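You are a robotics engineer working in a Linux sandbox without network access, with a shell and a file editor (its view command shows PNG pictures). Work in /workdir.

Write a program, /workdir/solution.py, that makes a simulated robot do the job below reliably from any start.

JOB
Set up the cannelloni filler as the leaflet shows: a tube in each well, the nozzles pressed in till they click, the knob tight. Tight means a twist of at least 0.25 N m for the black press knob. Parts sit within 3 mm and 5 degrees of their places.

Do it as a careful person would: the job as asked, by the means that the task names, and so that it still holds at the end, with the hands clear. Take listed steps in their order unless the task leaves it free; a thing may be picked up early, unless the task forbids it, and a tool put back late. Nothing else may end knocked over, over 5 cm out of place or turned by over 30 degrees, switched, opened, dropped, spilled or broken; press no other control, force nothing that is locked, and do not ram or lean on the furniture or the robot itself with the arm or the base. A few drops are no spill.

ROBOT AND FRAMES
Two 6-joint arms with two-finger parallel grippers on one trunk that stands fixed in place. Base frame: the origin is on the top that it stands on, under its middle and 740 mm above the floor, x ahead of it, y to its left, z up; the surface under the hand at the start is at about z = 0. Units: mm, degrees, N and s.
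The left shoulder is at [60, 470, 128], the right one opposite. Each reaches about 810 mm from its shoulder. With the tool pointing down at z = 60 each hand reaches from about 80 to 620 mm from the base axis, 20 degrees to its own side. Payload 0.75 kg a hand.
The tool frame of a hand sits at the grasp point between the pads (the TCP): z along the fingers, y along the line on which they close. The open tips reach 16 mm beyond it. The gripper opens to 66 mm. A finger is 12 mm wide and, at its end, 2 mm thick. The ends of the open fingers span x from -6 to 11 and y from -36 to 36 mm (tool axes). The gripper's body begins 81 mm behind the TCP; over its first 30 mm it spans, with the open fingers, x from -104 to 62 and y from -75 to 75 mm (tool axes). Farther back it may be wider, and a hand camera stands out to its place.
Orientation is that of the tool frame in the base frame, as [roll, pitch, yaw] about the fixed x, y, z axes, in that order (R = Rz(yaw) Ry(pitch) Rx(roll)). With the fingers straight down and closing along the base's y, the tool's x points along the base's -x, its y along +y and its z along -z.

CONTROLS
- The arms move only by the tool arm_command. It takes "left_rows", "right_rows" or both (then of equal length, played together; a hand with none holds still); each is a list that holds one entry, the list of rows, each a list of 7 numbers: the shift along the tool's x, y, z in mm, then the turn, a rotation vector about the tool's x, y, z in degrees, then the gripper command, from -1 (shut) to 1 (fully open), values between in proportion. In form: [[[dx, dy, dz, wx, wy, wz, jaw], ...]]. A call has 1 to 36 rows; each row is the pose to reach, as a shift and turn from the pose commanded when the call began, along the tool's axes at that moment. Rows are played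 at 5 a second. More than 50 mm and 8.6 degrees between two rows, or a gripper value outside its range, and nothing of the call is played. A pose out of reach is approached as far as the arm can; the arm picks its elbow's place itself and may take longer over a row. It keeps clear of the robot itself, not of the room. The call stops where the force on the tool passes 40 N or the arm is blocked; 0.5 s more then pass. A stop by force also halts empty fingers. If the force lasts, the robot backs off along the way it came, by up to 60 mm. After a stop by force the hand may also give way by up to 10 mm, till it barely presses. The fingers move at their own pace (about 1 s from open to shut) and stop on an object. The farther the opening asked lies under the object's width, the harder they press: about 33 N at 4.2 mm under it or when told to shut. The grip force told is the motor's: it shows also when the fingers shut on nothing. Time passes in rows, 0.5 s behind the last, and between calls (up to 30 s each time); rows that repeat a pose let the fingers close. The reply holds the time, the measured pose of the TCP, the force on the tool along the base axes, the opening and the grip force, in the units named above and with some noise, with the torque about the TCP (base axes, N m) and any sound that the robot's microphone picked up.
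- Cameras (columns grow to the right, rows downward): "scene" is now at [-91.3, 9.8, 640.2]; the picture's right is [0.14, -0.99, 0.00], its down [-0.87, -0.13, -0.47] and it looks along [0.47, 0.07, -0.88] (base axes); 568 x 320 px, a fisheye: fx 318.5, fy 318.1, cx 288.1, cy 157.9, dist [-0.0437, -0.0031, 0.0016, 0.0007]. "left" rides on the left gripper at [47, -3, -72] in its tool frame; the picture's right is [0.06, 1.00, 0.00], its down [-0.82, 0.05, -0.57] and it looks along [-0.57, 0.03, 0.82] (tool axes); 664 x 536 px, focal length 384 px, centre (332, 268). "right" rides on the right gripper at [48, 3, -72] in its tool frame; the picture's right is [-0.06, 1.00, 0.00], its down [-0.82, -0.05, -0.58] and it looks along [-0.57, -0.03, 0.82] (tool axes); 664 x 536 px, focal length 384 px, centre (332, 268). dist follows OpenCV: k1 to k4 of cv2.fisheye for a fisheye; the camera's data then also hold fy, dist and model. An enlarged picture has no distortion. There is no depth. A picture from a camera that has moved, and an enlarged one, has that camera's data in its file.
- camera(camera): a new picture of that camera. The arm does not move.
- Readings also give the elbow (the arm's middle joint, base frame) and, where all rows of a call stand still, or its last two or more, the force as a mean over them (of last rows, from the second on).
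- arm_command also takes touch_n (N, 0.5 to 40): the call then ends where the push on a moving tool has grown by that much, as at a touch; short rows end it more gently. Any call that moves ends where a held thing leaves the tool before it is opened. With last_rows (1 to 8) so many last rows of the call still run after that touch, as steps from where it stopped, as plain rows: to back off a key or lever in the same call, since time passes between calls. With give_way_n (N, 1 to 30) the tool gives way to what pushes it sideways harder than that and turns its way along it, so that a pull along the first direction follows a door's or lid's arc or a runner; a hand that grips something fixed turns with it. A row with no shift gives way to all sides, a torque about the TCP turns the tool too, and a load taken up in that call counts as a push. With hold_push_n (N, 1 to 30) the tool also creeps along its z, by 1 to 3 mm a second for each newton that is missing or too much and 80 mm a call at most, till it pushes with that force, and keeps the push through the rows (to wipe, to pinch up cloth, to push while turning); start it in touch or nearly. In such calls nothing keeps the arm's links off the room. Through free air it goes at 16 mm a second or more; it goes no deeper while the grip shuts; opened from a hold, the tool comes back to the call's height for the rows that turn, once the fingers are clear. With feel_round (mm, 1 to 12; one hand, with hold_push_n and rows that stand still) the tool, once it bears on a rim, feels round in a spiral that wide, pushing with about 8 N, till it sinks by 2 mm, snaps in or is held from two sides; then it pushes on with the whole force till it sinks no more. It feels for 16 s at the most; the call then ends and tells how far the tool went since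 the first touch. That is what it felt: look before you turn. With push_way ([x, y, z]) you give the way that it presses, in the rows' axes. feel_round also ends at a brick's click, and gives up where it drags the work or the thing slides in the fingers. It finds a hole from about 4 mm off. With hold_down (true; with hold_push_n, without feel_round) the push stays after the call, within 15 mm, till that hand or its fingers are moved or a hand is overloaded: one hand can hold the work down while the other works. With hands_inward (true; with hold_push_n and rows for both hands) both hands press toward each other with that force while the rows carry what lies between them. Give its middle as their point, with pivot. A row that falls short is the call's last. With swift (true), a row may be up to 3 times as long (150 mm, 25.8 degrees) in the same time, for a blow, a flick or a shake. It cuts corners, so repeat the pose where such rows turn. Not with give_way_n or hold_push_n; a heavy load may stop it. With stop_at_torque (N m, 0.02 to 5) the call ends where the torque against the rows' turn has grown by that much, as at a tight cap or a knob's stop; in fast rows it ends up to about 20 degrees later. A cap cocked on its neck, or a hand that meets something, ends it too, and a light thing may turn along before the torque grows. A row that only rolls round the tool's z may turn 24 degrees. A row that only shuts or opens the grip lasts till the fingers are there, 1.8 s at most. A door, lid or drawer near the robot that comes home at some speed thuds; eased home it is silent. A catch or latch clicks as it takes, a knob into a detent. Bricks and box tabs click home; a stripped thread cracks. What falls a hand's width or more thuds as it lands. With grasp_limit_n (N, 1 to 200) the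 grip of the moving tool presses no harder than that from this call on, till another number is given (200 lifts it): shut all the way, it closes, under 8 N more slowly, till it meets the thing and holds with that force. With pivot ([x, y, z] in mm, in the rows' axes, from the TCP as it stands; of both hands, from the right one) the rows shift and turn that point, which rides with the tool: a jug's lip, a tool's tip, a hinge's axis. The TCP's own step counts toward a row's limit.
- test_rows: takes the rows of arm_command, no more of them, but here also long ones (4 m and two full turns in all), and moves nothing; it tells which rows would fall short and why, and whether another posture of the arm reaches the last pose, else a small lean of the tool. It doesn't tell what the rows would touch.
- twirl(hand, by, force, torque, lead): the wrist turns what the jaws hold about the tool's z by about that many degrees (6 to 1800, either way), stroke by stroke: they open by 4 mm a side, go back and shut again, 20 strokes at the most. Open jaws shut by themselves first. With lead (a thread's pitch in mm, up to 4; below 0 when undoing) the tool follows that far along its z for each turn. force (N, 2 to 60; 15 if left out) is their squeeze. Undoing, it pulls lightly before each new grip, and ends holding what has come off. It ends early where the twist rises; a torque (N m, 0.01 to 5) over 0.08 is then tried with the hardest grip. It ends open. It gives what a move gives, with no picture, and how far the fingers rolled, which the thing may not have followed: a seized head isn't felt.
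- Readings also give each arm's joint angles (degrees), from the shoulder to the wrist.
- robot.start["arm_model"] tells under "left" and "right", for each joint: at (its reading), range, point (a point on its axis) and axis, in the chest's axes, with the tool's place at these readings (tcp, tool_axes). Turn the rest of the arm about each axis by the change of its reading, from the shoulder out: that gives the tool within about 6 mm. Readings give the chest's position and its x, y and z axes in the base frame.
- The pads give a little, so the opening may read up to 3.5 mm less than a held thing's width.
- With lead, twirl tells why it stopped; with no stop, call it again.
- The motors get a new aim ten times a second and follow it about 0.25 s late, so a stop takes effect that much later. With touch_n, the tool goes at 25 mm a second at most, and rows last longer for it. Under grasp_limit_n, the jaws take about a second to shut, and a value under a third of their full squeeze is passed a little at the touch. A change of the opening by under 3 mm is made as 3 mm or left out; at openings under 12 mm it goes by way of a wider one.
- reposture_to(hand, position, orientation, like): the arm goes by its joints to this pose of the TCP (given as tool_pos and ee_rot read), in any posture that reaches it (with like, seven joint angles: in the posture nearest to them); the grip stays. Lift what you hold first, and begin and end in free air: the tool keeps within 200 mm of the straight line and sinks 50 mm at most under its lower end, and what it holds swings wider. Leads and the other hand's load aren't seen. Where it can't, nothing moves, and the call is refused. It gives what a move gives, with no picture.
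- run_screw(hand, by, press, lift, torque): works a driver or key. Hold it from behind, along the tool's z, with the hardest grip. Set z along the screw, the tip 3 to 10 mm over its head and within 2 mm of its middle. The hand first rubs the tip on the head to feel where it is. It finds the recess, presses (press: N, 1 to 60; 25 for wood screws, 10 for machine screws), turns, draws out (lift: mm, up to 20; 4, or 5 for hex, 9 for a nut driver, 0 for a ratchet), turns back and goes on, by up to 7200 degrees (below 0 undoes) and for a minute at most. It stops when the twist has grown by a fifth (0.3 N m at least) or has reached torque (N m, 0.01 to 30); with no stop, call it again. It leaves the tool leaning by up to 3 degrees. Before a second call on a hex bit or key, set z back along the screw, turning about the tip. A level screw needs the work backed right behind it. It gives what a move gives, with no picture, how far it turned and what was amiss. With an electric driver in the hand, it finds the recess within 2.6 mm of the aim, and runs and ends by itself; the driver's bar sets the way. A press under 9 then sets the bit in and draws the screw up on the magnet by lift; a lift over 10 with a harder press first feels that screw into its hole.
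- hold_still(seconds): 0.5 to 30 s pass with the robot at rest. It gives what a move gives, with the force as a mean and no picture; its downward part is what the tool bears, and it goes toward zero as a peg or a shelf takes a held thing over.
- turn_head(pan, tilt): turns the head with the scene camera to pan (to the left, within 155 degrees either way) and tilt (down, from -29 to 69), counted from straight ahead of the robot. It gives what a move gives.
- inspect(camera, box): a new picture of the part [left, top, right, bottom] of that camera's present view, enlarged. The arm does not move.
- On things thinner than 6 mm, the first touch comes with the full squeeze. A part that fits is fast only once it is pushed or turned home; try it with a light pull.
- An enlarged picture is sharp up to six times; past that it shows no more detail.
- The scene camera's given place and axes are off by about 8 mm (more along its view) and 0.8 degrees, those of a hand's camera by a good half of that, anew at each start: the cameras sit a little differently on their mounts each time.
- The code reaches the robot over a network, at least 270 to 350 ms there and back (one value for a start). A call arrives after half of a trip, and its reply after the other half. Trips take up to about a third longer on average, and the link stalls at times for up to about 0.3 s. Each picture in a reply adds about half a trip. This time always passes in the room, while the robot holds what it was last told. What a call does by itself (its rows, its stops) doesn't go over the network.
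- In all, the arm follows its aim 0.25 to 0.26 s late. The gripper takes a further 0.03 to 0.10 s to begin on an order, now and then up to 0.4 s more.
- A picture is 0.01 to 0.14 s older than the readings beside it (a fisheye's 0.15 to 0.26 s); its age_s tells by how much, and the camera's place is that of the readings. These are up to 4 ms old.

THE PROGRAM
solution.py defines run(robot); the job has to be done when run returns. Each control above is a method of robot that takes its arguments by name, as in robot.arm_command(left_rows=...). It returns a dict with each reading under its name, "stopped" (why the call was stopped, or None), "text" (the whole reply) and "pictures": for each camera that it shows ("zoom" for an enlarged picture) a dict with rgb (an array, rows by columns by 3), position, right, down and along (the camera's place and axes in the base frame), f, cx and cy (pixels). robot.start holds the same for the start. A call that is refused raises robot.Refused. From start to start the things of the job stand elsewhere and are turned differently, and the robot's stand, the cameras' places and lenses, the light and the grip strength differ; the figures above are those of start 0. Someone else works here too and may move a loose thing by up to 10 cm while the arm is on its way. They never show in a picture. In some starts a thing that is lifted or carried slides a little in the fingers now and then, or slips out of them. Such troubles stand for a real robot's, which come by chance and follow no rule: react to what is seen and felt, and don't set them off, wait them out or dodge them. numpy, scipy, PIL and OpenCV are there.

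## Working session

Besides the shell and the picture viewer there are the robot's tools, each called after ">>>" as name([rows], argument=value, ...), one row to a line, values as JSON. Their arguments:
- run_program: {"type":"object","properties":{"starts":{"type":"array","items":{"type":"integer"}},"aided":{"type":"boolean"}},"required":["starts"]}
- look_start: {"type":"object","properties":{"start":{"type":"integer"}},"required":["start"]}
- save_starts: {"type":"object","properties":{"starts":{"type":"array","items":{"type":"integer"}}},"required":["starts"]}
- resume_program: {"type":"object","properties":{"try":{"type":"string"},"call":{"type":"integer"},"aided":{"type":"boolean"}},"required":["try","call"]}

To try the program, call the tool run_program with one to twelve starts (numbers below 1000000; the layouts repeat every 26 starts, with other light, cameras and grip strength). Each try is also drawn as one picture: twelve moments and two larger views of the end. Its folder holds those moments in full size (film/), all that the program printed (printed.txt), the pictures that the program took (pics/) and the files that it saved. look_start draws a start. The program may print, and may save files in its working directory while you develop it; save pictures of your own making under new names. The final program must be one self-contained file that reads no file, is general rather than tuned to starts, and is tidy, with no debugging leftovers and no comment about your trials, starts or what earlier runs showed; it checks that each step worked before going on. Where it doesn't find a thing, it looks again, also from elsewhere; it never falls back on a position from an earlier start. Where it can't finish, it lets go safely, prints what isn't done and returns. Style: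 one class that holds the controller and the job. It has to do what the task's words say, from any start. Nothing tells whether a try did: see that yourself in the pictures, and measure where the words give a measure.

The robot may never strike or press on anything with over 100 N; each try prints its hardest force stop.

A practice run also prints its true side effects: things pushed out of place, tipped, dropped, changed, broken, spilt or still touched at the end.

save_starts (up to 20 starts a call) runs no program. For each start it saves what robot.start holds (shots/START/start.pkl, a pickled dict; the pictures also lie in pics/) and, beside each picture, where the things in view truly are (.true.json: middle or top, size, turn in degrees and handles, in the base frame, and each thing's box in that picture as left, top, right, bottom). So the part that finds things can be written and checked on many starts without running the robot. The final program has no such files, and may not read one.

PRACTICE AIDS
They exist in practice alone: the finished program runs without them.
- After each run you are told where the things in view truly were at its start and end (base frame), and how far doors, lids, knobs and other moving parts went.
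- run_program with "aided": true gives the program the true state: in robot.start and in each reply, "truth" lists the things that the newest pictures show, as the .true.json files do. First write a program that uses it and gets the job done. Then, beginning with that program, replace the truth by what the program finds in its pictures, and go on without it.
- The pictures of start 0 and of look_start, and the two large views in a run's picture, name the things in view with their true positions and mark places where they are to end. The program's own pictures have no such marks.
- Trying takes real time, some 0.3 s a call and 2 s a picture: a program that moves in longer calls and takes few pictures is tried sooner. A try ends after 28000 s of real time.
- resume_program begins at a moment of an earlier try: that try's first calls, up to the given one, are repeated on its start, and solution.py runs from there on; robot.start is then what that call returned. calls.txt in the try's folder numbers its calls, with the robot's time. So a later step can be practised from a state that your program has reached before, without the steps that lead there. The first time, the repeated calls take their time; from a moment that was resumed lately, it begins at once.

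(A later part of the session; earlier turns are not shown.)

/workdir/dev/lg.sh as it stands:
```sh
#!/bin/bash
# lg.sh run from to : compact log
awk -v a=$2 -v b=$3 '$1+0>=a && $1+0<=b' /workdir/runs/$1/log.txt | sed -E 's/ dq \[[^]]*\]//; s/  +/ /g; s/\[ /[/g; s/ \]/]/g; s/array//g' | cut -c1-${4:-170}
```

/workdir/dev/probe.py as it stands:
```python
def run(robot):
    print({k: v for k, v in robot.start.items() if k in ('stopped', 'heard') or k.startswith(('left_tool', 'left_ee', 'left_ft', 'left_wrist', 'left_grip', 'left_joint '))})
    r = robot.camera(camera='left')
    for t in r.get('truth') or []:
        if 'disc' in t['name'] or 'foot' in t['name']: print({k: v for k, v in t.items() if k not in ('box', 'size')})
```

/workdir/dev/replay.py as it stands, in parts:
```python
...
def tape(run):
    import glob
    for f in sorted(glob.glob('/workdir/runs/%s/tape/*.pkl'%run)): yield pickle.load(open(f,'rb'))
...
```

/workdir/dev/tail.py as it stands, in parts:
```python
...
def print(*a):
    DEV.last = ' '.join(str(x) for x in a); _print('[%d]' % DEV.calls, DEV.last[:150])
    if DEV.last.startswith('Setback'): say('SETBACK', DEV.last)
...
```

```bash
cd /workdir && grep -n "ADVANCE\|Setback\|SETBACK" runs/069_start1032/log.txt | tail -12; bash dev/lg.sh 069_start1032 425 575 200
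```

```text
244:198 ADVANCE disc cpu 51 wall 512
267:218 ADVANCE nozzle cpu 52 wall 542
296:241 ADVANCE nozzle cpu 54 wall 592
324:265 ADVANCE nozzle cpu 57 wall 648
351:286 ADVANCE nozzle cpu 58 wall 694
380:308 ADVANCE nozzle cpu 60 wall 739
412:335 ADVANCE nozzle cpu 61 wall 784
429:351 ADVANCE nozzle cpu 62 wall 810
455:371 ADVANCE barrel cpu 64 wall 853
537:431 ADVANCE piston cpu 68 wall 1046
558:450 ADVANCE knob cpu 69 wall 1083
580:468 ADVANCE tightening cpu 70 wall 1123
425 fit measure_disc disc share 0.93 n 83 [-1.3 -0.1 -0.4 0.1 0. 0.5]
425 skew -1.4
425 skew -1.4
426 square/glide r 5 pad [345. -52.2 160.1] err [0.4 1.3 0.6] F [-0.6 -0.4 -0.3] w 1.8 33.3
427 fit measure_disc disc share 0.91 n 77 [-1. -0.2 -0.5 0.1 0. 0.4]
427 skew -1.0
428 let_go/set_jaws r 3 pad [345.1 -52. 160.1] err [0.5 1.5 0.6] F [1.3 1.3 1.] w 12.8 0.0
429 let_go/glide r 7 pad [339.2 -57.7 203.5] err [-0.4 -1.2 -0.6] F [0.1 2. -3.5] w 12.8 0.2
430 travel/cross r 6 pad [294.6 -21.1 282.4] err [0.6 -1. -1.] F [1.4 3.2 -0.7] w 66.1 0.0
431 fit measure_disc disc share 0.97 n 296 [-1. -0.7 -0.2 0.1 -0.1 0.2]
431 skew -0.8
431 fit check barrel share 0.86 n 124 [0. -0.6 0.8 0.8 -0.2 0.]
431 ADVANCE piston cpu 68 wall 1046
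431 PLAN piston 0.2s ('right', ([411.8, -218.9, 0.4]), 'tilt 25', 'cost 9.2', 'slot', ([0., 0., 140.]))
432 travel/cross r 17 pad [400.9 -207.9 74.9] err [3.7 -1.2 2.8] F [0.8 0.6 2.5] w 48.1 0.1
433 fit refit piston share 1.00 n 112 [-1.5 0.5 0. -0. 0.1 -0.]
434 pick/glide r 4 pad [400.5 -209.6 54.1] err [-1.4 1.7 -0.9] F [0.6 0.7 3.4] w 48.1 0.0
435 pick/glide r 6 pad [409.2 -218.7 31.4] err [-1.1 -0.3 0.] F [-0.2 1.4 2.9] w 48.1 0.1
436 settle/nudge r 3 pad [410.1 -218.4 30.3] err [-0.2 -0. -1.1] F [-2.9 -3.3 0.4] w 48.1 0.1
437 pick/set_jaws r 3 pad [410.4 -218.4 30.8] err [0.3 -0. 0.4] F [-4.4 -4.7 0.2] w 29.3 33.4
438 lift/glide r 6 pad [408.2 -220.5 52.9] err [-1.9 -2.1 -2.4] F [0.3 1. -5.7] w 29.3 32.8
439 fit measure_grip piston share 1.00 n 96 [-0.6 0.2 0.8 -0. -0.1 -0.]
441 travel/cross r 43 pad [317. 9.8 243.] err [0.6 -0.8 -1.3] F [0.3 -0.1 1.5] w 29.3 33.5
442 fit measure_grip piston share 0.96 n 92 [-0. 0. 0. -0. 0. -0.]
442 fit measure_anchor base share 0.00 n 0 [0. 0. 0. 0. 0. 0.]
443 put/glide r 3 pad [316.1 11. 237.8] err [-0.4 0.4 2.5] F [6.3 7.9 2.3] w 29.3 33.5
444 lower/nudge r 6 pad [317.3 10.7 220.9] err [0.1 -0.7 -1.4] F [0.9 0.8 2.4] w 29.3 33.7
445 lower/glide r 9 pad [316.3 10.4 192.6] err [-0.2 -0.2 -3.4] F [7.3 10.1 1.7] w 29.3 32.8
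446 lower/glide r 7 pad [316.9 10.8 171.1] err [0.4 0.2 1.3] F [3.2 3.1 10.3] w 29.3 32.7
447 fit measure_grip piston share 0.99 n 72 [-0. 0. -0. 0.4 -0.7 0.2]
448 let_go/set_jaws r 3 pad [315.3 10.2 168.1] err [-1.1 -0.4 -1.7] F [0.8 1.2 2.7] w 39.6 0.0
449 let_go/glide r 7 pad [318.9 -9.6 207.8] err [0.5 -1.2 -2.8] F [1.5 1.3 -3.6] w 39.6 0.1
450 fit check piston share 1.00 n 115 [-0.7 0.7 -0.1 -0.2 -0.3 0.]
450 ADVANCE knob cpu 69 wall 1083
450 PLAN knob 0.1s ('right', ([475.7, -354.1, -2.5]), 'tilt 10', 'cost 8.4', 'slot', ([0., 0., 47.]))
451 travel/cross r 14 pad [479.8 -363.2 53.7] err [1. -2.5 -0.1] F [1.1 0.5 3.8] w 55.6 0.0
452 fit refit knob share 0.91 n 103 [-2.6 -1.7 1.5 0.5 0.5 0.4]
452 fit refit knob share 0.72 n 97 [-2.6 -1.8 6.5 -0.1 0.3 0.6]
453 pick/glide r 4 pad [475.2 -358.1 38.] err [0.1 1.8 1.4] F [1.1 -0.4 3.3] w 55.6 0.0
454 pick/glide r 6 pad [473.4 -356.5 12.1] err [0.3 -0.8 1.] F [0.9 -0.3 2.7] w 55.6 0.0
455 pick/set_jaws r 3 pad [473.7 -355.7 10.9] err [0.3 0.9 -1.2] F [4.7 0.1 9.] w 37.6 33.0
456 lift/glide r 6 pad [471.3 -356. 33.5] err [-2.1 0.6 -3.5] F [-0.3 -0.6 -5.] w 37.6 32.9
457 fit measure_grip knob share 0.78 n 79 [-0.5 0.2 0.4 0.1 0.4 0.2]
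458 travel/cross r 20 pad [317.6 14. 221.8] err [1. 3.4 -3.5] F [-0.3 -0.1 -0.3] w 37.6 32.6
459 fit measure_grip knob share 0.77 n 78 [-0. 0. -0. 0. 0.2 0.1]
459 fit measure_anchor piston share 0.98 n 44 [-0.7 0.5 0.4 0. 0. 0.]
460 put/glide r 9 pad [316.7 7.3 219.1] err [0. -2.5 2.3] F [8.4 13.8 5.2] w 37.6 32.4
461 settle/nudge r 8 pad [317.2 8.7 218.9] err [0.5 -1.1 2.1] F [-7. -10.9 -5.4] w 37.6 33.3
462 settle/nudge r 8 pad [316.3 10.6 218.2] err [-0.3 0.7 1.4] F [0.5 0.2 2.1] w 37.6 32.9
463 lower/nudge r 11 pad [316.9 9.6 199.6] err [0.1 -0.5 -4.2] F [-4.6 -7.4 -5.1] w 37.6 32.4
464 lower/nudge r 9 pad [316.9 9.7 199.5] err [0. -0.6 1.2] F [-2.4 -3.3 4.] w 37.6 32.7
465 fit measure_grip knob share 0.77 n 73 [-0. 0.1 0.2 0.1 1.5 0.1]
466 let_go/set_jaws r 3 pad [316.7 9.2 195.1] err [-0.2 -1.1 -3.1] F [-4.3 -5.9 -1.7] w 48.6 0.1
467 let_go/glide r 16 pad [314.1 2.1 238.5] err [-1.7 -0.2 -0.6] F [-2.6 -4.1 -1.4] w 48.6 0.0
468 fit check knob share 0.88 n 91 [0.9 1.3 0.2 0.1 -0.2 0.1]
468 ADVANCE tightening cpu 70 wall 1123
469 park/cross r 23 pad [374.1 -419.6 286.9] err [1.9 -1.3 -0.2] F [6.2 1.7 3.8] w 48.6 0.1
470 travel/cross l 21 pad [316.3 37.9 213.4] err [0.2 0. -0.6] F [-4.9 11.1 -5.3] w 56.3 0.0
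471 fit measure_knob knob share 0.74 n 71 [-1. 0.6 -1.2 0. -0.2 0.1]
471 fit measure_knob knob share 0.78 n 75 [-0.9 0.5 -0.8 -0. 0.3 -14.4]
471 fit measure_knob knob share 0.74 n 71 [-1.1 0.7 -1.3 0.1 -0. 15.1]
472 tighten/glide l 13 pad [315.4 9.3 198.9] err [-0.4 0.8 1.1] F [-6.7 12.4 -6.2] w 56.3 0.0
473 tighten/relax l 2 pad [316.1 8.7 196.9] err [0.7 -0.6 -2.] F [6.4 -11.4 5.6] w 56.3 0.1
474 stroke/set_jaws l 3 pad [315.1 9.2 196.3] err [-0.3 -0.1 -2.6] F [-2.3 4. -0.4] w 39.1 10.2
475 stroke/nudge l 8 pad [315.1 9.1 196.2] err [-0.3 -0.2 -1.7] F [-5.8 9.9 0.2] w 38.9 10.4
476 roll/roll l 22 pad [314.6 11.4 194.4] err [0.5 -2.6 -3.5] F [6.8 -13.4 10.2] w 38.3 10.2
476 >> roll 150 q3 30.7 q6 0.7 tilt 0.3 T 0.05
477 roll/roll l 22 pad [317.2 9.2 193.9] err [-0.3 -1.4 -4.] F [-6.7 10.6 -0.7] w 38.3 10.3
477 >> roll 150 q3 30.4 q6 -149.3 tilt 0.7 T 0.07
478 stroke/relax l 2 pad [317.2 9.1 193.9] err [0. -0.1 0.] F [-3.1 4.7 0.5] w 38.3 9.6
479 stroke/set_jaws l 3 pad [317.6 8.9 194.8] err [0.3 -0.3 0.9] F [-3.2 7.8 -4.3] w 56.3 0.0
480 roll/roll l 8 pad [313.4 12.1 197.2] err [-0.3 -0.4 3.2] F [-1.1 2.7 -0.7] w 56.3 0.0
480 >> roll -150 q3 29.7 q6 -0.1 tilt 0.4 T -0.02
481 roll/roll l 8 pad [314.9 7.6 200.4] err [-0.2 -0.3 6.5] F [3.6 -4.5 3.2] w 56.3 0.1
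481 >> roll -150 q3 28.8 q6 149.8 tilt 0.4 T 0.0
482 fit measure_knob knob share 0.87 n 96 [-0.1 0.1 -1. 0.4 -0.1 21.3]
482 fit measure_knob knob share 0.87 n 96 [-0. 0.1 -1. 0.4 -0.1 6.4]
482 fit measure_knob knob share 0.87 n 96 [-0.1 0.1 -1. 0.4 -0. -8.6]
483 tighten/glide l 8 pad [314.4 6.7 195.9] err [-1.3 -1.9 -0.9] F [0.5 0.4 -3.9] w 56.3 0.1
484 settle/nudge l 8 pad [315.9 7.9 196.8] err [0.1 -0.8 0.9] F [7.6 -15.3 5.1] w 56.3 0.1
485 tighten/relax l 2 pad [316. 8.4 197.7] err [0.1 0.5 0.9] F [-3. 7.5 -4.1] w 56.3 0.1
486 stroke/set_jaws l 3 pad [315.6 7.3 199.3] err [-0.3 -0.5 2.5] F [-4.8 10.6 -2.2] w 41.0 9.4
487 stroke/nudge l 8 pad [315.7 7.3 199.2] err [-0.2 -0.6 3.4] F [-4.1 7. 3.1] w 41.0 10.1
488 roll/roll l 22 pad [314.2 12.4 198.] err [-0.4 -0.1 2.2] F [-1.3 2.9 2.6] w 40.9 10.0
488 >> roll 150 q3 31.4 q6 0.6 tilt 0.2 T 0.06
489 roll/roll l 22 pad [318.1 8.5 197.1] err [0. -0.6 1.3] F [2.6 -4.4 7.5] w 40.9 9.7
489 >> roll 150 q3 30.4 q6 -149.6 tilt 0.1 T 0.09
490 stroke/relax l 2 pad [318.1 8.5 197.1] err [-0. -0.1 0.] F [1.4 -0.8 0.2] w 40.9 10.1
491 stroke/set_jaws l 3 pad [318.1 8.5 198.2] err [0. -0.1 1.1] F [-4.5 9.1 -4.8] w 55.8 0.1
492 roll/roll l 8 pad [314.5 11.4 199.] err [-0.1 -0.5 1.9] F [5.1 -8. 3.7] w 55.8 0.0
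492 >> roll -150 q3 29.4 q6 0.2 tilt 0.2 T 0.03
493 roll/roll l 8 pad [316. 5.7 193.6] err [0.1 -1.5 -3.5] F [7.8 -13.4 5.] w 55.8 0.2
493 >> roll -150 q3 29.9 q6 149.6 tilt 0.3 T -0.01
494 fit measure_knob knob share 0.86 n 96 [-0.2 -0.1 -0.5 0.3 -0.2 14.1]
494 fit measure_knob knob share 0.86 n 96 [-0.2 -0.1 -0.5 0.3 -0.1 -0.8]
494 fit measure_knob knob share 0.86 n 96 [-0.2 -0.1 -0.5 0.3 -0.1 -15.8]
495 tighten/glide l 8 pad [314.9 6.3 196.4] err [-0.6 -2.2 0.1] F [8.5 -14.9 5.1] w 55.8 0.1
496 settle/nudge l 8 pad [314.1 8.8 196.2] err [-1.5 0.3 -0.3] F [7.8 -16. 5.1] w 55.8 0.0
497 tighten/relax l 2 pad [314.2 9.3 197.4] err [0.1 0.5 1.3] F [-1.6 2.4 -1.4] w 55.8 0.1
498 stroke/set_jaws l 3 pad [315.4 9.9 203.2] err [1.3 1.1 7.1] F [4.7 -9.4 12.] w 40.9 9.3
499 stroke/nudge l 8 pad [315.7 9.8 199.2] err [1.6 1. 4.1] F [0.3 1.6 7.] w 40.7 9.7
500 roll/roll l 22 pad [315. 10.8 193.5] err [2.2 -2.7 -1.7] F [8.1 -14.9 10.7] w 38.2 10.0
500 >> roll 150 q3 31.9 q6 1.0 tilt 0.3 T 0.07
501 roll/roll l 22 pad [316.5 9.3 192.7] err [0.3 -0.8 -2.5] F [3.4 -7.3 10.4] w 38.2 9.6
501 >> roll 150 q3 31.1 q6 -149.2 tilt 0.8 T 0.07
502 stroke/relax l 2 pad [316.4 9.4 192.7] err [-0.1 0.1 0.] F [-4.7 8.1 -0.6] w 38.2 9.6
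503 stroke/set_jaws l 3 pad [316.4 9.4 192.7] err [-0.1 0.2 0.] F [-3.5 7.5 -4.2] w 56.2 0.0
504 roll/roll l 8 pad [312.6 11.8 193.9] err [-0.5 -0.8 1.1] F [-0.3 1.9 -2.] w 56.2 0.1
504 >> roll -150 q3 30.9 q6 0.1 tilt 0.6 T 0.02
505 roll/roll l 8 pad [314.4 6.9 190.] err [0. -1.1 -2.7] F [6.9 -11.8 3.8] w 56.2 0.0
505 >> roll -150 q3 31.2 q6 149.8 tilt 0.9 T 0.0
506 fit measure_knob knob share 0.84 n 92 [-0. 0.5 -1. 0.3 -0.2 -14.5]
506 fit measure_knob knob share 0.83 n 91 [-0. 0.5 -1.1 0.3 -0.3 15.3]
506 fit measure_knob knob share 0.83 n 91 [-0. 0.5 -1.1 0.3 -0.3 0.4]
507 tighten/glide l 8 pad [313.8 7. 195.6] err [-1.4 -1.9 0.3] F [7.7 -14.5 4.4] w 56.2 0.0
508 settle/nudge l 8 pad [315.4 8.8 195.6] err [0.1 -0.1 0.] F [5.8 -10.9 3.] w 56.2 0.0
509 tighten/relax l 2 pad [315.7 9.4 198.3] err [0.3 0.6 2.7] F [-5.2 7.9 -4.] w 56.2 0.0
510 stroke/set_jaws l 3 pad [315.4 9.2 199.1] err [0. 0.4 3.4] F [1.9 -1. 0.5] w 41.0 9.8
511 stroke/nudge l 8 pad [315.4 9.1 198.7] err [0. 0.2 4.1] F [-5.2 9.2 0.2] w 41.0 10.2
512 roll/roll l 22 pad [314.7 11. 196.1] err [0.7 -2.5 1.5] F [7. -11.6 13.2] w 41.2 10.2
512 >> roll 150 q3 32.6 q6 0.9 tilt 0.7 T 0.04
513 roll/roll l 22 pad [316.9 9.3 195.1] err [-0.7 -0.9 0.5] F [5.2 -9.6 11.9] w 41.0 9.2
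513 >> roll 150 q3 32.6 q6 -149.1 tilt 0.1 T 0.08
514 stroke/relax l 2 pad [316.8 9.3 195.1] err [-0.1 0. -0.] F [5.5 -9.4 5.7] w 41.0 9.9
515 stroke/set_jaws l 3 pad [316.3 9. 194.9] err [-0.5 -0.3 -0.2] F [-1.3 2.6 -2.] w 56.0 0.1
516 roll/roll l 8 pad [313.2 11.6 198.2] err [-0.2 -1. 3.1] F [3.8 -5.9 4.1] w 56.0 0.1
516 >> roll -150 q3 32.2 q6 0.1 tilt 0.5 T -0.04
517 roll/roll l 8 pad [313.6 7.9 200.9] err [-1.1 -0. 5.8] F [-0.1 -1.1 1.4] w 56.0 0.0
517 >> roll -150 q3 31.7 q6 149.7 tilt 0.5 T 0.01
518 fit measure_knob knob share 0.92 n 103 [0.1 -0.2 -1.8 0. -0.5 14.8]
518 fit measure_knob knob share 0.91 n 102 [0.1 -0.2 -1.8 0.1 -0.5 -0.1]
518 fit measure_knob knob share 0.92 n 103 [0.1 -0.2 -1.8 0.1 -0.5 -15.]
519 tighten/glide l 8 pad [315.9 8. 192.4] err [0.4 -0.9 -1.] F [7.3 -16.3 4.7] w 56.0 0.0
520 tighten/relax l 2 pad [316.1 8.5 192.3] err [0.2 0.4 -0.1] F [-0.7 2. -1.2] w 56.0 0.1
521 stroke/set_jaws l 3 pad [315.2 7.5 197.] err [-0.8 -0.6 4.6] F [-1.3 3. -0.9] w 40.7 9.6
522 stroke/nudge l 8 pad [315.4 6.9 195.6] err [-0.6 -1.2 4.2] F [-5.2 9.4 1.] w 40.1 10.1
523 roll/roll l 22 pad [313.4 13.8 189.6] err [-1.2 1.1 -1.8] F [0.3 -1.1 7.1] w 38.3 9.5
523 >> roll 150 q3 34.2 q6 0.6 tilt 0.6 T 0.07
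524 roll/roll l 22 pad [319.1 8. 188.9] err [1.1 -1.3 -2.5] F [0.2 0.5 0.4] w 38.3 9.4
524 >> roll 150 q3 33.5 q6 -149.3 tilt 0.4 T 0.07
525 stroke/relax l 2 pad [319. 8.1 188.9] err [-0.1 0.1 0.] F [-6.6 13.2 -5.5] w 38.3 9.4
526 stroke/set_jaws l 3 pad [319.1 8.1 189.] err [-0.1 0. 0.1] F [-0.4 1.6 -2.5] w 56.3 0.0
527 roll/roll l 8 pad [316. 10.4 189.1] err [0.4 -0.9 0.2] F [6.3 -10.5 4.3] w 56.3 0.1
527 >> roll -150 q3 33.3 q6 0.1 tilt 0.5 T 0.03
528 roll/roll l 8 pad [316.5 6.2 190.8] err [-0.5 -0.5 1.9] F [0.5 0.3 -0.8] w 56.3 0.0
528 >> roll -150 q3 32.9 q6 149.9 tilt 0.4 T 0.05
529 fit measure_knob knob share 0.87 n 96 [-0.2 0.1 -0.7 -0. -0.4 -15.2]
529 fit measure_knob knob share 0.88 n 97 [-0.2 0.1 -0.7 -0.1 -0.4 14.7]
529 fit measure_knob knob share 0.88 n 97 [-0.2 0.1 -0.7 -0. -0.4 -0.3]
530 tighten/glide l 8 pad [313.9 8.4 192.6] err [-1.5 -0.4 -0.1] F [8. -14.9 4.9] w 56.3 0.1
531 settle/nudge l 8 pad [315.7 8. 192.2] err [0.3 -0.8 -0.4] F [-1.1 1.1 0.6] w 56.3 0.0
532 tighten/relax l 2 pad [316.4 6.9 191.3] err [0.7 -1. -0.9] F [3.7 -4.5 0.8] w 56.3 0.2
533 stroke/set_jaws l 3 pad [315.6 7. 194.2] err [-0.1 -1. 2.] F [4.9 -8.8 8.3] w 40.9 9.8
534 stroke/nudge l 8 pad [315.6 6.9 193.7] err [-0.1 -1. 2.5] F [-4.8 8.6 0.6] w 40.7 9.5
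535 roll/roll l 22 pad [313.5 12.9 191.9] err [-0.8 0.3 0.7] F [0.6 -1. 6.2] w 40.3 9.7
535 >> roll 150 q3 32.7 q6 0.7 tilt 0.5 T 0.03
536 roll/roll l 22 pad [318.6 8.6 191.] err [0.7 -0.6 -0.2] F [4.8 -10.8 12.] w 40.3 9.4
536 >> roll 150 q3 32.9 q6 -149.1 tilt 0.1 T 0.03
537 stroke/relax l 2 pad [318.5 8.6 191.1] err [-0.1 0. 0.1] F [4.7 -7.9 4.8] w 40.3 9.8
538 stroke/set_jaws l 3 pad [318.2 8.2 191.1] err [-0.4 -0.4 0.1] F [6.3 -9.5 4.1] w 56.3 0.0
539 roll/roll l 8 pad [314.3 10.8 193.8] err [-0.7 -1.1 2.7] F [1.4 -2.5 2.3] w 56.3 0.0
539 >> roll -150 q3 32.1 q6 0.3 tilt 0.3 T -0.01
540 roll/roll l 8 pad [315.6 7.1 195.8] err [-0.8 -0.2 4.8] F [-5.4 9.2 -4.2] w 56.3 0.1
540 >> roll -150 q3 31.5 q6 149.7 tilt 0.2 T 0.02
541 fit measure_knob knob share 0.95 n 104 [0.1 -0.2 -1.3 -0.2 -0.4 13.3]
541 fit measure_knob knob share 0.95 n 104 [0.1 -0.2 -1.3 -0.2 -0.4 -1.7]
541 fit measure_knob knob share 0.95 n 104 [0.1 -0.2 -1.3 -0.2 -0.4 -16.6]
542 tighten/glide l 8 pad [315.7 7. 191.4] err [0.1 -1.9 0.] F [8.1 -15.3 5.1] w 56.3 0.1
543 settle/nudge l 8 pad [314.5 9.1 190.7] err [-1.1 0.3 -0.7] F [7.7 -15.6 4.8] w 56.3 0.1
544 tighten/relax l 2 pad [314.6 9.6 190.] err [0.1 0.4 -0.7] F [1.8 -2.1 0.] w 56.3 0.0
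545 stroke/set_jaws l 3 pad [315.5 9.7 194.2] err [1. 0.5 3.5] F [-0.3 2. -0.1] w 41.0 9.8
546 stroke/nudge l 8 pad [315.5 9.7 194.2] err [1. 0.6 4.4] F [-4.4 10.1 0.1] w 41.0 10.0
547 roll/roll l 22 pad [315.4 9.9 189.1] err [2.2 -3.9 -0.7] F [8.6 -14. 10.7] w 38.2 9.6
547 >> roll 150 q3 34.1 q6 0.8 tilt 0.6 T 0.01
548 roll/roll l 22 pad [315.8 10. 188.1] err [-0.9 -0.5 -1.6] F [-2.4 1.8 0.4] w 38.2 9.9
548 >> roll 150 q3 35.1 q6 -149.3 tilt 0.5 T 0.07
549 stroke/relax l 2 pad [315.7 10.1 188.1] err [-0.1 0.1 0.] F [-4.7 10.1 -3.9] w 38.2 9.6
550 stroke/set_jaws l 3 pad [315.8 10.1 188.2] err [0. 0.1 0.1] F [-0.9 2.4 -1.3] w 56.2 0.0
551 roll/roll l 8 pad [312.6 12.6 189.1] err [0.4 -0.7 0.9] F [4.8 -8.5 3.6] w 56.2 0.0
551 >> roll -150 q3 34.8 q6 0.3 tilt 0.4 T 0.02
552 roll/roll l 8 pad [313.2 8.4 193.2] err [-0.4 -0.2 5.1] F [-3.1 7.5 -3.4] w 56.2 0.0
552 >> roll -150 q3 33.8 q6 149.8 tilt 0.3 T 0.0
553 fit measure_knob knob share 0.95 n 104 [-0.2 0.2 -0.7 -0.2 -0.3 -12.8]
553 fit measure_knob knob share 0.94 n 103 [-0.2 0.2 -0.7 -0.3 -0.3 17.1]
553 fit measure_knob knob share 0.94 n 103 [-0.2 0.2 -0.7 -0.2 -0.3 2.2]
554 tighten/glide l 8 pad [315.1 6.7 196.1] err [-0.4 -1.8 5.5] F [3.1 -6.9 2.3] w 56.2 0.1
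555 settle/nudge l 9 pad [314.2 8.3 184.3] err [-1.3 -0.3 -6.3] F [-0.6 2.8 0.6] w 56.2 0.1
556 settle/nudge l 9 pad [316.3 7.9 194.1] err [0.8 -0.7 3.4] F [3.6 -7.5 -0.1] w 56.2 0.0
557 tighten/relax l 2 pad [316.7 7.9 196.9] err [0.3 -0. 2.9] F [-1.7 2.8 -1.5] w 56.2 0.1
558 stroke/set_jaws l 3 pad [315.5 8.1 200.9] err [-0.8 0.3 6.8] F [-6. 10.6 -0.4] w 40.9 9.8
559 stroke/nudge l 8 pad [315.6 8.2 199.9] err [-0.7 0.3 6.8] F [-0.5 1.7 7.8] w 40.9 9.5
560 TEXT arm_command stopped in row 20 (left hand): the torque grew by the amount asked; the commanded pose is now the measured one stopped in row 20 (left hand): the torque grew by the amount asked; 
560 roll/roll l 22 pad [312.1 11.9 193.6] err [0. 0. 0.] F [5. -8.3 4.7] w 39.6 9.4
560 >> roll 150 q3 32.8 q6 23.1 tilt 0.2 T -0.06
561 snug/set_jaws l 3 pad [312.1 12. 193.5] err [-0. 0.1 -0.1] F [5.3 -8.2 8.7] w 38.9 32.7
562 roll/roll l 2 pad [312. 12.1 193.5] err [-0.2 0.1 -0.1] F [-1.2 1. 0.2] w 38.9 32.6
562 >> roll 4 q3 32.9 q6 22.7 tilt 0.2 T 0.25
563 roll/roll l 2 pad [312.1 12.3 193.5] err [-0.2 0.2 -0.1] F [-3.7 6.6 -0.5] w 38.9 32.7
563 >> roll 4 q3 33.0 q6 19.4 tilt 0.2 T 0.37
564 roll/roll l 2 pad [312.3 12.4 193.5] err [-0.1 0.2 -0.1] F [0.8 -4. 2.] w 38.9 32.5
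564 >> roll 4 q3 33.0 q6 16.3 tilt 0.2 T 0.44
565 roll/roll l 2 pad [312.4 12.5 193.5] err [-0.1 0.2 -0.1] F [-0.2 -1.9 0.] w 38.9 32.8
565 >> roll 4 q3 32.7 q6 13.1 tilt 0.3 T 0.5
566 stroke/relax l 2 pad [312.4 12.7 193.5] err [-0. 0.1 0.] F [1.2 -2.6 7.2] w 38.9 32.0
567 stroke/set_jaws l 3 pad [312.6 12.6 188.8] err [0.2 0. -4.7] F [3.2 -6.7 2.3] w 55.6 0.0
568 fit measure_knob knob share 0.96 n 106 [-1.5 1.1 -0.6 0. 0. -10.]
568 fit measure_knob knob share 0.96 n 106 [-1.5 1.1 -0.6 0.1 0. 19.9]
568 fit measure_knob knob share 0.96 n 106 [-1.5 1.1 -0.6 0.1 0. 5.]
569 tighten/glide l 13 pad [315.1 11.8 232.9] err [0.6 0.6 -2.] F [-5.9 10. -5.7] w 55.6 0.0
570 park/cross l 15 pad [363.4 420.5 290.2] err [-3.1 -1.3 -0.1] F [7.9 -1.5 3.6] w 55.6 0.1
571 restate left [9.1, -5.4, 0.0, 82.6, 0.1, 103.0, 9.2]
572 park/cross r 3 pad [371.4 -418.5 285.6] err [-0.7 -0.2 -1.5] F [5.8 -0.4 3.] w 48.6 0.0
573 restate right [8.9, -4.8, 0.0, 82.1, 0.2, 103.4, 9.1]
```

```bash
cd /workdir && cp solution.py dev/final_v4.py && cp dev/probe.py solution.py
```

```text
(no output)
```

>>> resume_program(try="069_start1032", call=559, aided=true)

```text
start 1032: the program ran to its end; ended at 1265 s after 1 calls; force stops 0; side effects: can knob is still touched; picture: runs/071_start1032/film.png
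truly, at the start (base frame, mm): cannelloni tube middle [144.0, 75.0, 45.0], turned 66.0 degrees; cannelloni tube middle [308.0, 171.0, 45.0], turned -110.0 degrees; cannelloni tube middle [204.0, 36.0, 45.0], turned 177.0 degrees; cannelloni tube middle [276.0, 342.0, 45.0], turned -132.0 degrees; cannelloni tube middle [194.0, 331.0, 45.0], turned 106.0 degrees; cannelloni tube middle [334.0, 417.0, 45.0], turned 19.0 degrees; black spacer sleeve middle [498.0, 54.0, 48.0], turned -23.0 degrees; white nozzle disc middle [439.0, 255.0, 15.0], turned -90.0 degrees; clear barrel middle [250.0, -479.0, 28.0], turned 35.0 degrees; blue piston middle [418.0, -220.0, 20.0], turned 180.0 degrees; red nozzle middle [490.0, -108.0, 10.0], turned 27.0 degrees; red nozzle middle [185.0, 173.0, 10.0], turned 135.0 degrees; red nozzle middle [590.0, -331.0, 10.0], turned -48.0 degrees; red nozzle middle [444.0, 126.0, 10.0], turned 88.0 degrees; red nozzle middle [155.0, -229.0, 10.0], turned -92.0 degrees; red nozzle middle [414.0, -365.0, 10.0], turned 13.0 degrees
truly, at the end (base frame, mm): cannelloni tube middle [283.0, -15.0, 59.0], turned -21.0 degrees; cannelloni tube middle [281.0, 35.0, 59.0], turned -100.0 degrees; white nozzle disc middle [324.0, 10.0, 125.0], turned -91.0 degrees; clear barrel middle [324.0, 11.0, 145.0], turned -78.0 degrees; blue piston middle [325.0, 11.0, 160.0], turned -48.0 degrees; black press knob middle [325.0, 10.0, 190.0], turned -7.0 degrees; filler foot middle [325.0, 10.0, 99.0], turned -90.0 degrees; nozzle block middle [265.0, -190.0, 17.0], turned -90.0 degrees; leaflet middle [634.0, -12.0, 133.0], turned -91.0 degrees
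{'stopped': None, 'left_tool_pos': [319.6, -3.9, 209.3], 'left_ee_rot': [-177.0, -3.2, -91.0], 'left_ft_force': [2.3, -4.0, 9.0], 'left_wrist_torque': [0.19, 0.11, 0.04], 'left_grip_width': 40.5, 'left_joint angles': [61.7, 40.1, 0.0, 32.5, -1.1, 103.1, 150.4]}
{'name': 'white nozzle disc', 'centre': [324.0, 10.0, 125.0], 'yaw': -91.0, 'tilt': 0, 'foot_top_z': [110.0, 140.0]}
{'name': 'filler foot', 'centre': [325.0, 10.0, 99.0], 'yaw': -90.0, 'tilt': 0, 'foot_top_z': [0.0, 198.0]}
```

>>> resume_program(try="069_start1032", call=561, aided=true)

```text
start 1032: the program ran to its end; ended at 1271 s after 1 calls; force stops 0; side effects: can knob is still touched; picture: runs/072_start1032/film.png
truly, at the start (base frame, mm): cannelloni tube middle [144.0, 75.0, 45.0], turned 66.0 degrees; cannelloni tube middle [308.0, 171.0, 45.0], turned -110.0 degrees; cannelloni tube middle [204.0, 36.0, 45.0], turned 177.0 degrees; cannelloni tube middle [276.0, 342.0, 45.0], turned -132.0 degrees; cannelloni tube middle [194.0, 331.0, 45.0], turned 106.0 degrees; cannelloni tube middle [334.0, 417.0, 45.0], turned 19.0 degrees; black spacer sleeve middle [498.0, 54.0, 48.0], turned -23.0 degrees; white nozzle disc middle [439.0, 255.0, 15.0], turned -90.0 degrees; clear barrel middle [250.0, -479.0, 28.0], turned 35.0 degrees; blue piston middle [418.0, -220.0, 20.0], turned 180.0 degrees; red nozzle middle [490.0, -108.0, 10.0], turned 27.0 degrees; red nozzle middle [185.0, 173.0, 10.0], turned 135.0 degrees; red nozzle middle [590.0, -331.0, 10.0], turned -48.0 degrees; red nozzle middle [444.0, 126.0, 10.0], turned 88.0 degrees; red nozzle middle [155.0, -229.0, 10.0], turned -92.0 degrees; red nozzle middle [414.0, -365.0, 10.0], turned 13.0 degrees
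truly, at the end (base frame, mm): cannelloni tube middle [283.0, -15.0, 59.0], turned -21.0 degrees; cannelloni tube middle [281.0, 35.0, 59.0], turned -100.0 degrees; white nozzle disc middle [324.0, 10.0, 125.0], turned -91.0 degrees; clear barrel middle [324.0, 11.0, 145.0], turned -78.0 degrees; blue piston middle [325.0, 11.0, 160.0], turned -48.0 degrees; black press knob middle [325.0, 10.0, 189.0], turned -125.0 degrees; filler foot middle [325.0, 10.0, 99.0], turned -90.0 degrees; nozzle block middle [265.0, -190.0, 17.0], turned -90.0 degrees; leaflet middle [634.0, -12.0, 133.0], turned -91.0 degrees
{'stopped': None, 'left_tool_pos': [316.8, -2.4, 204.6], 'left_ee_rot': [-179.0, 3.1, 155.2], 'left_ft_force': [0.1, 0.5, -0.5], 'left_wrist_torque': [0.07, -0.18, -0.03], 'left_grip_width': 39.1, 'left_joint angles': [61.8, 40.2, 0.0, 33.3, -1.1, 103.4, 36.7]}
{'name': 'white nozzle disc', 'centre': [324.0, 10.0, 125.0], 'yaw': -91.0, 'tilt': 0, 'foot_top_z': [110.0, 140.0]}
{'name': 'filler foot', 'centre': [325.0, 10.0, 99.0], 'yaw': -90.0, 'tilt': 0, 'foot_top_z': [0.0, 198.0]}
```

```bash
cd /workdir && sed -n 555,575p runs/069_start1032/calls.txt | cut -c1-220; cat dev/replay.py | head -30; python - <<'E'
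import sys; sys.path.insert(0,'dev')
from replay import tape
t=tape('069_start1032'); s=next(t)
for e in t:
    if e[0]>=557:
        r=e[3]; print(e[0],e[1],r.get('left_tool_pos'),r.get('left_joint angles'),r.get('left_wrist_torque'),r.get('heard'),r.get('time'))
E
```

```text
555 1252.4 s arm_command
556 1255.0 s arm_command
557 1256.2 s arm_command
558 1258.9 s arm_command
559 1261.3 s arm_command
560 1266.2 s arm_command
561 1267.7 s arm_command
562 1269.0 s arm_command
563 1270.2 s arm_command
564 1271.4 s arm_command
565 1272.6 s arm_command
566 1274.0 s arm_command
567 1275.6 s arm_command
568 1275.9 s camera
569 1279.9 s arm_command
570 1283.7 s arm_command
571 1284.8 s reposture_to
572 1286.2 s arm_command
573 1287.3 s reposture_to
"replay.py run_dir [upto]: runs the current dev build against the recorded replies, in /tmp/replay"
import sys,pickle,os,shutil
def tape(run):
    import glob
    for f in sorted(glob.glob('/workdir/runs/%s/tape/*.pkl'%run)): yield pickle.load(open(f,'rb'))
if __name__=='__main__':
    T=tape(sys.argv[1])
    class R:
        start=next(T);Refused=type('Refused',(Exception,),{})
        def __getattr__(s,name):
            def call(**kw):
                n,nm,k,r=next(T)
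                if nm!=name or (len(sys.argv)>2 and n>int(sys.argv[2])): print('diverged/ended at',n,nm,name);sys.stdout.flush();os._exit(0)
                return r
            return call
    shutil.rmtree('/tmp/replay',ignore_errors=True);os.makedirs('/tmp/replay');os.chdir('/tmp/replay');sys.path.insert(0,'/workdir')
    import solution;solution.run(R())
557 arm_command [320.6, -2.5, 207.7] [61.5, 39.9, 0.0, 33.2, -1.2, 102.8, 150.3] [0.06, 0.09, -0.04] None 1256.2
558 arm_command [319.4, -2.2, 211.7] [61.6, 39.9, 0.0, 32.4, -1.2, 103.4, 150.5] [-0.12, -0.09, 0.03] None 1258.9
559 arm_command [319.5, -2.2, 210.7] [61.6, 40.1, 0.0, 32.2, -1.2, 103.5, 150.6] [0.06, 0.05, 0.02] None 1261.3
560 arm_command [318.2, -2.6, 204.2] [61.7, 40.5, 0.0, 32.7, -1.1, 103.6, 23.1] [0.2, 0.04, -0.06] None 1266.2
561 arm_command [318.2, -2.5, 204.1] [61.7, 40.8, 0.0, 32.3, -1.0, 104.0, 23.5] [0.16, -0.01, -0.05] None 1267.7
562 arm_command [318.1, -2.4, 204.1] [61.7, 40.5, 0.0, 32.8, -1.1, 103.6, 22.6] [-0.18, 0.11, 0.25] None 1269.0
563 arm_command [318.1, -2.3, 204.1] [61.7, 40.5, 0.0, 32.8, -1.1, 103.6, 19.3] [-0.22, 0.14, 0.37] None 1270.2
564 arm_command [318.2, -2.3, 204.1] [61.7, 40.5, 0.0, 32.7, -1.1, 103.7, 16.2] [-0.17, 0.22, 0.44] None 1271.4
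565 arm_command [318.2, -2.3, 204.1] [61.7, 40.5, 0.0, 32.7, -1.1, 103.7, 13.1] [-0.13, 0.0, 0.5] None 1272.6
566 arm_command [318.2, -2.2, 204.1] [61.7, 40.8, 0.0, 32.3, -1.1, 104.1, 13.4] [0.2, 0.0, -0.05] None 1274.0
567 arm_command [318.5, -2.3, 199.3] [61.7, 40.8, 0.0, 33.2, -1.1, 103.4, 13.7] [-0.02, 0.05, 0.01] None 1275.6
568 camera None None None None None
569 arm_command [320.5, -2.2, 244.7] [61.6, 40.1, 0.0, 25.6, -1.3, 106.5, 14.4] [-0.12, -0.13, 0.03] None 1279.9
570 arm_command [378.4, 417.7, 299.8] [9.4, -5.4, 0.0, 82.4, -0.1, 103.1, 9.9] [0.07, 0.15, 0.02] None 1283.7
571 reposture_to [378.7, 418.7, 299.0] [9.1, -5.4, 0.0, 82.6, 0.1, 103.0, 9.2] [0.03, 0.02, 0.03] None 1284.8
572 arm_command [378.7, 418.7, 299.0] [9.1, -5.4, 0.0, 82.6, 0.1, 103.0, 9.2] [0.03, 0.01, 0.0] None 1286.2
573 reposture_to [378.7, 418.7, 299.0] [9.1, -5.4, 0.0, 82.6, 0.1, 103.0, 9.2] [0.02, 0.03, 0.02] None 1287.3
```

View /workdir/runs/069_start1032/film.png

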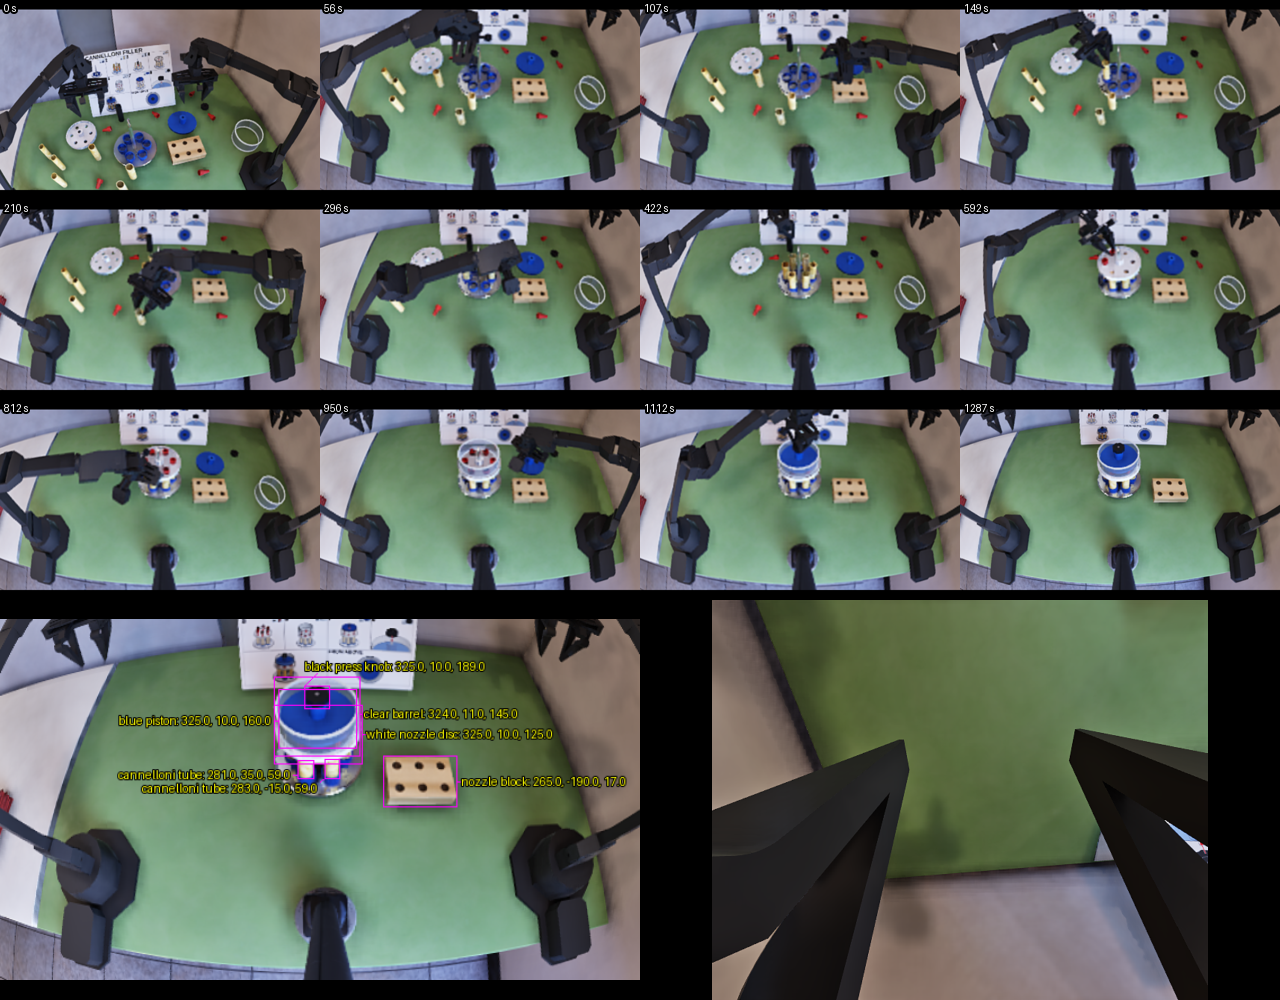

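```bash
cd /workdir && ls runs/069_start1032/pics | grep png | tail -24 | tr '\n' ' '; ls runs/069_start1032/ov | tail -30 | tr '\n' ' '; cat dev/sheet.py; cat runs/069_start1032/printed.txt | tail -5; ls runs/069_start1032
```

```text
470_right.png 471_right.png 473_right.png 475_right.png 479_right.png 481_right.png 488_right.png 491_right.png 496_right.png 499_right.png 501_right.png 506_right.png 509_right.png 515_right.png 518_right.png 521_left.png 533_left.png 545_left.png 558_left.png 570_left.png 582_left.png 594_left.png 607_left.png 622_left.png 459_161_measure_anchor_piston.jpg 465_162_measure_grip_knob.jpg 468_163_check_knob.jpg 471_164_measure_knob_knob.jpg 471_165_measure_knob_knob.jpg 471_166_measure_knob_knob.jpg 482_167_measure_knob_knob.jpg 482_168_measure_knob_knob.jpg 482_169_measure_knob_knob.jpg 494_170_measure_knob_knob.jpg 494_171_measure_knob_knob.jpg 494_172_measure_knob_knob.jpg 506_173_measure_knob_knob.jpg 506_174_measure_knob_knob.jpg 506_175_measure_knob_knob.jpg 518_176_measure_knob_knob.jpg 518_177_measure_knob_knob.jpg 518_178_measure_knob_knob.jpg 529_179_measure_knob_knob.jpg 529_180_measure_knob_knob.jpg 529_181_measure_knob_knob.jpg 541_182_measure_knob_knob.jpg 541_183_measure_knob_knob.jpg 541_184_measure_knob_knob.jpg 553_185_measure_knob_knob.jpg 553_186_measure_knob_knob.jpg 553_187_measure_knob_knob.jpg 568_188_measure_knob_knob.jpg 568_189_measure_knob_knob.jpg 568_190_measure_knob_knob.jpg import sys,glob,cv2,os,numpy as np
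run,a,b,cols,w=sys.argv[1],*map(int,sys.argv[2:6]); out=sys.argv[6]
ims=[]
for f in sorted(glob.glob('/workdir/runs/%s/pics/*.png'%run)):
    n=os.path.basename(f)
    if a<=int(n[:3])<=b:
        im=cv2.resize(cv2.imread(f),(w,int(w*.8)),interpolation=cv2.INTER_AREA); cv2.putText(im,n[:-4],(4,im.shape[0]-8),0,.6,(0,255,255),2); ims.append(im)
ims+=[ims[0]*0]*(-len(ims)%cols)
cv2.imwrite('/workdir/v/'+out,np.vstack([np.hstack(ims[i:i+cols]) for i in range(0,len(ims),cols)]))
[573] The filler is set up.
[573] placed 17 cpu 75 wall 1578
calls.txt
ck
film
film.png
log.txt
ov
pics
printed.txt
servo.pkl
solution.py
tape
```

```bash
cd /workdir && python dev/sheet.py 069_start1032 479 622 4 480 s1032.png
```

```text
(no output)
```

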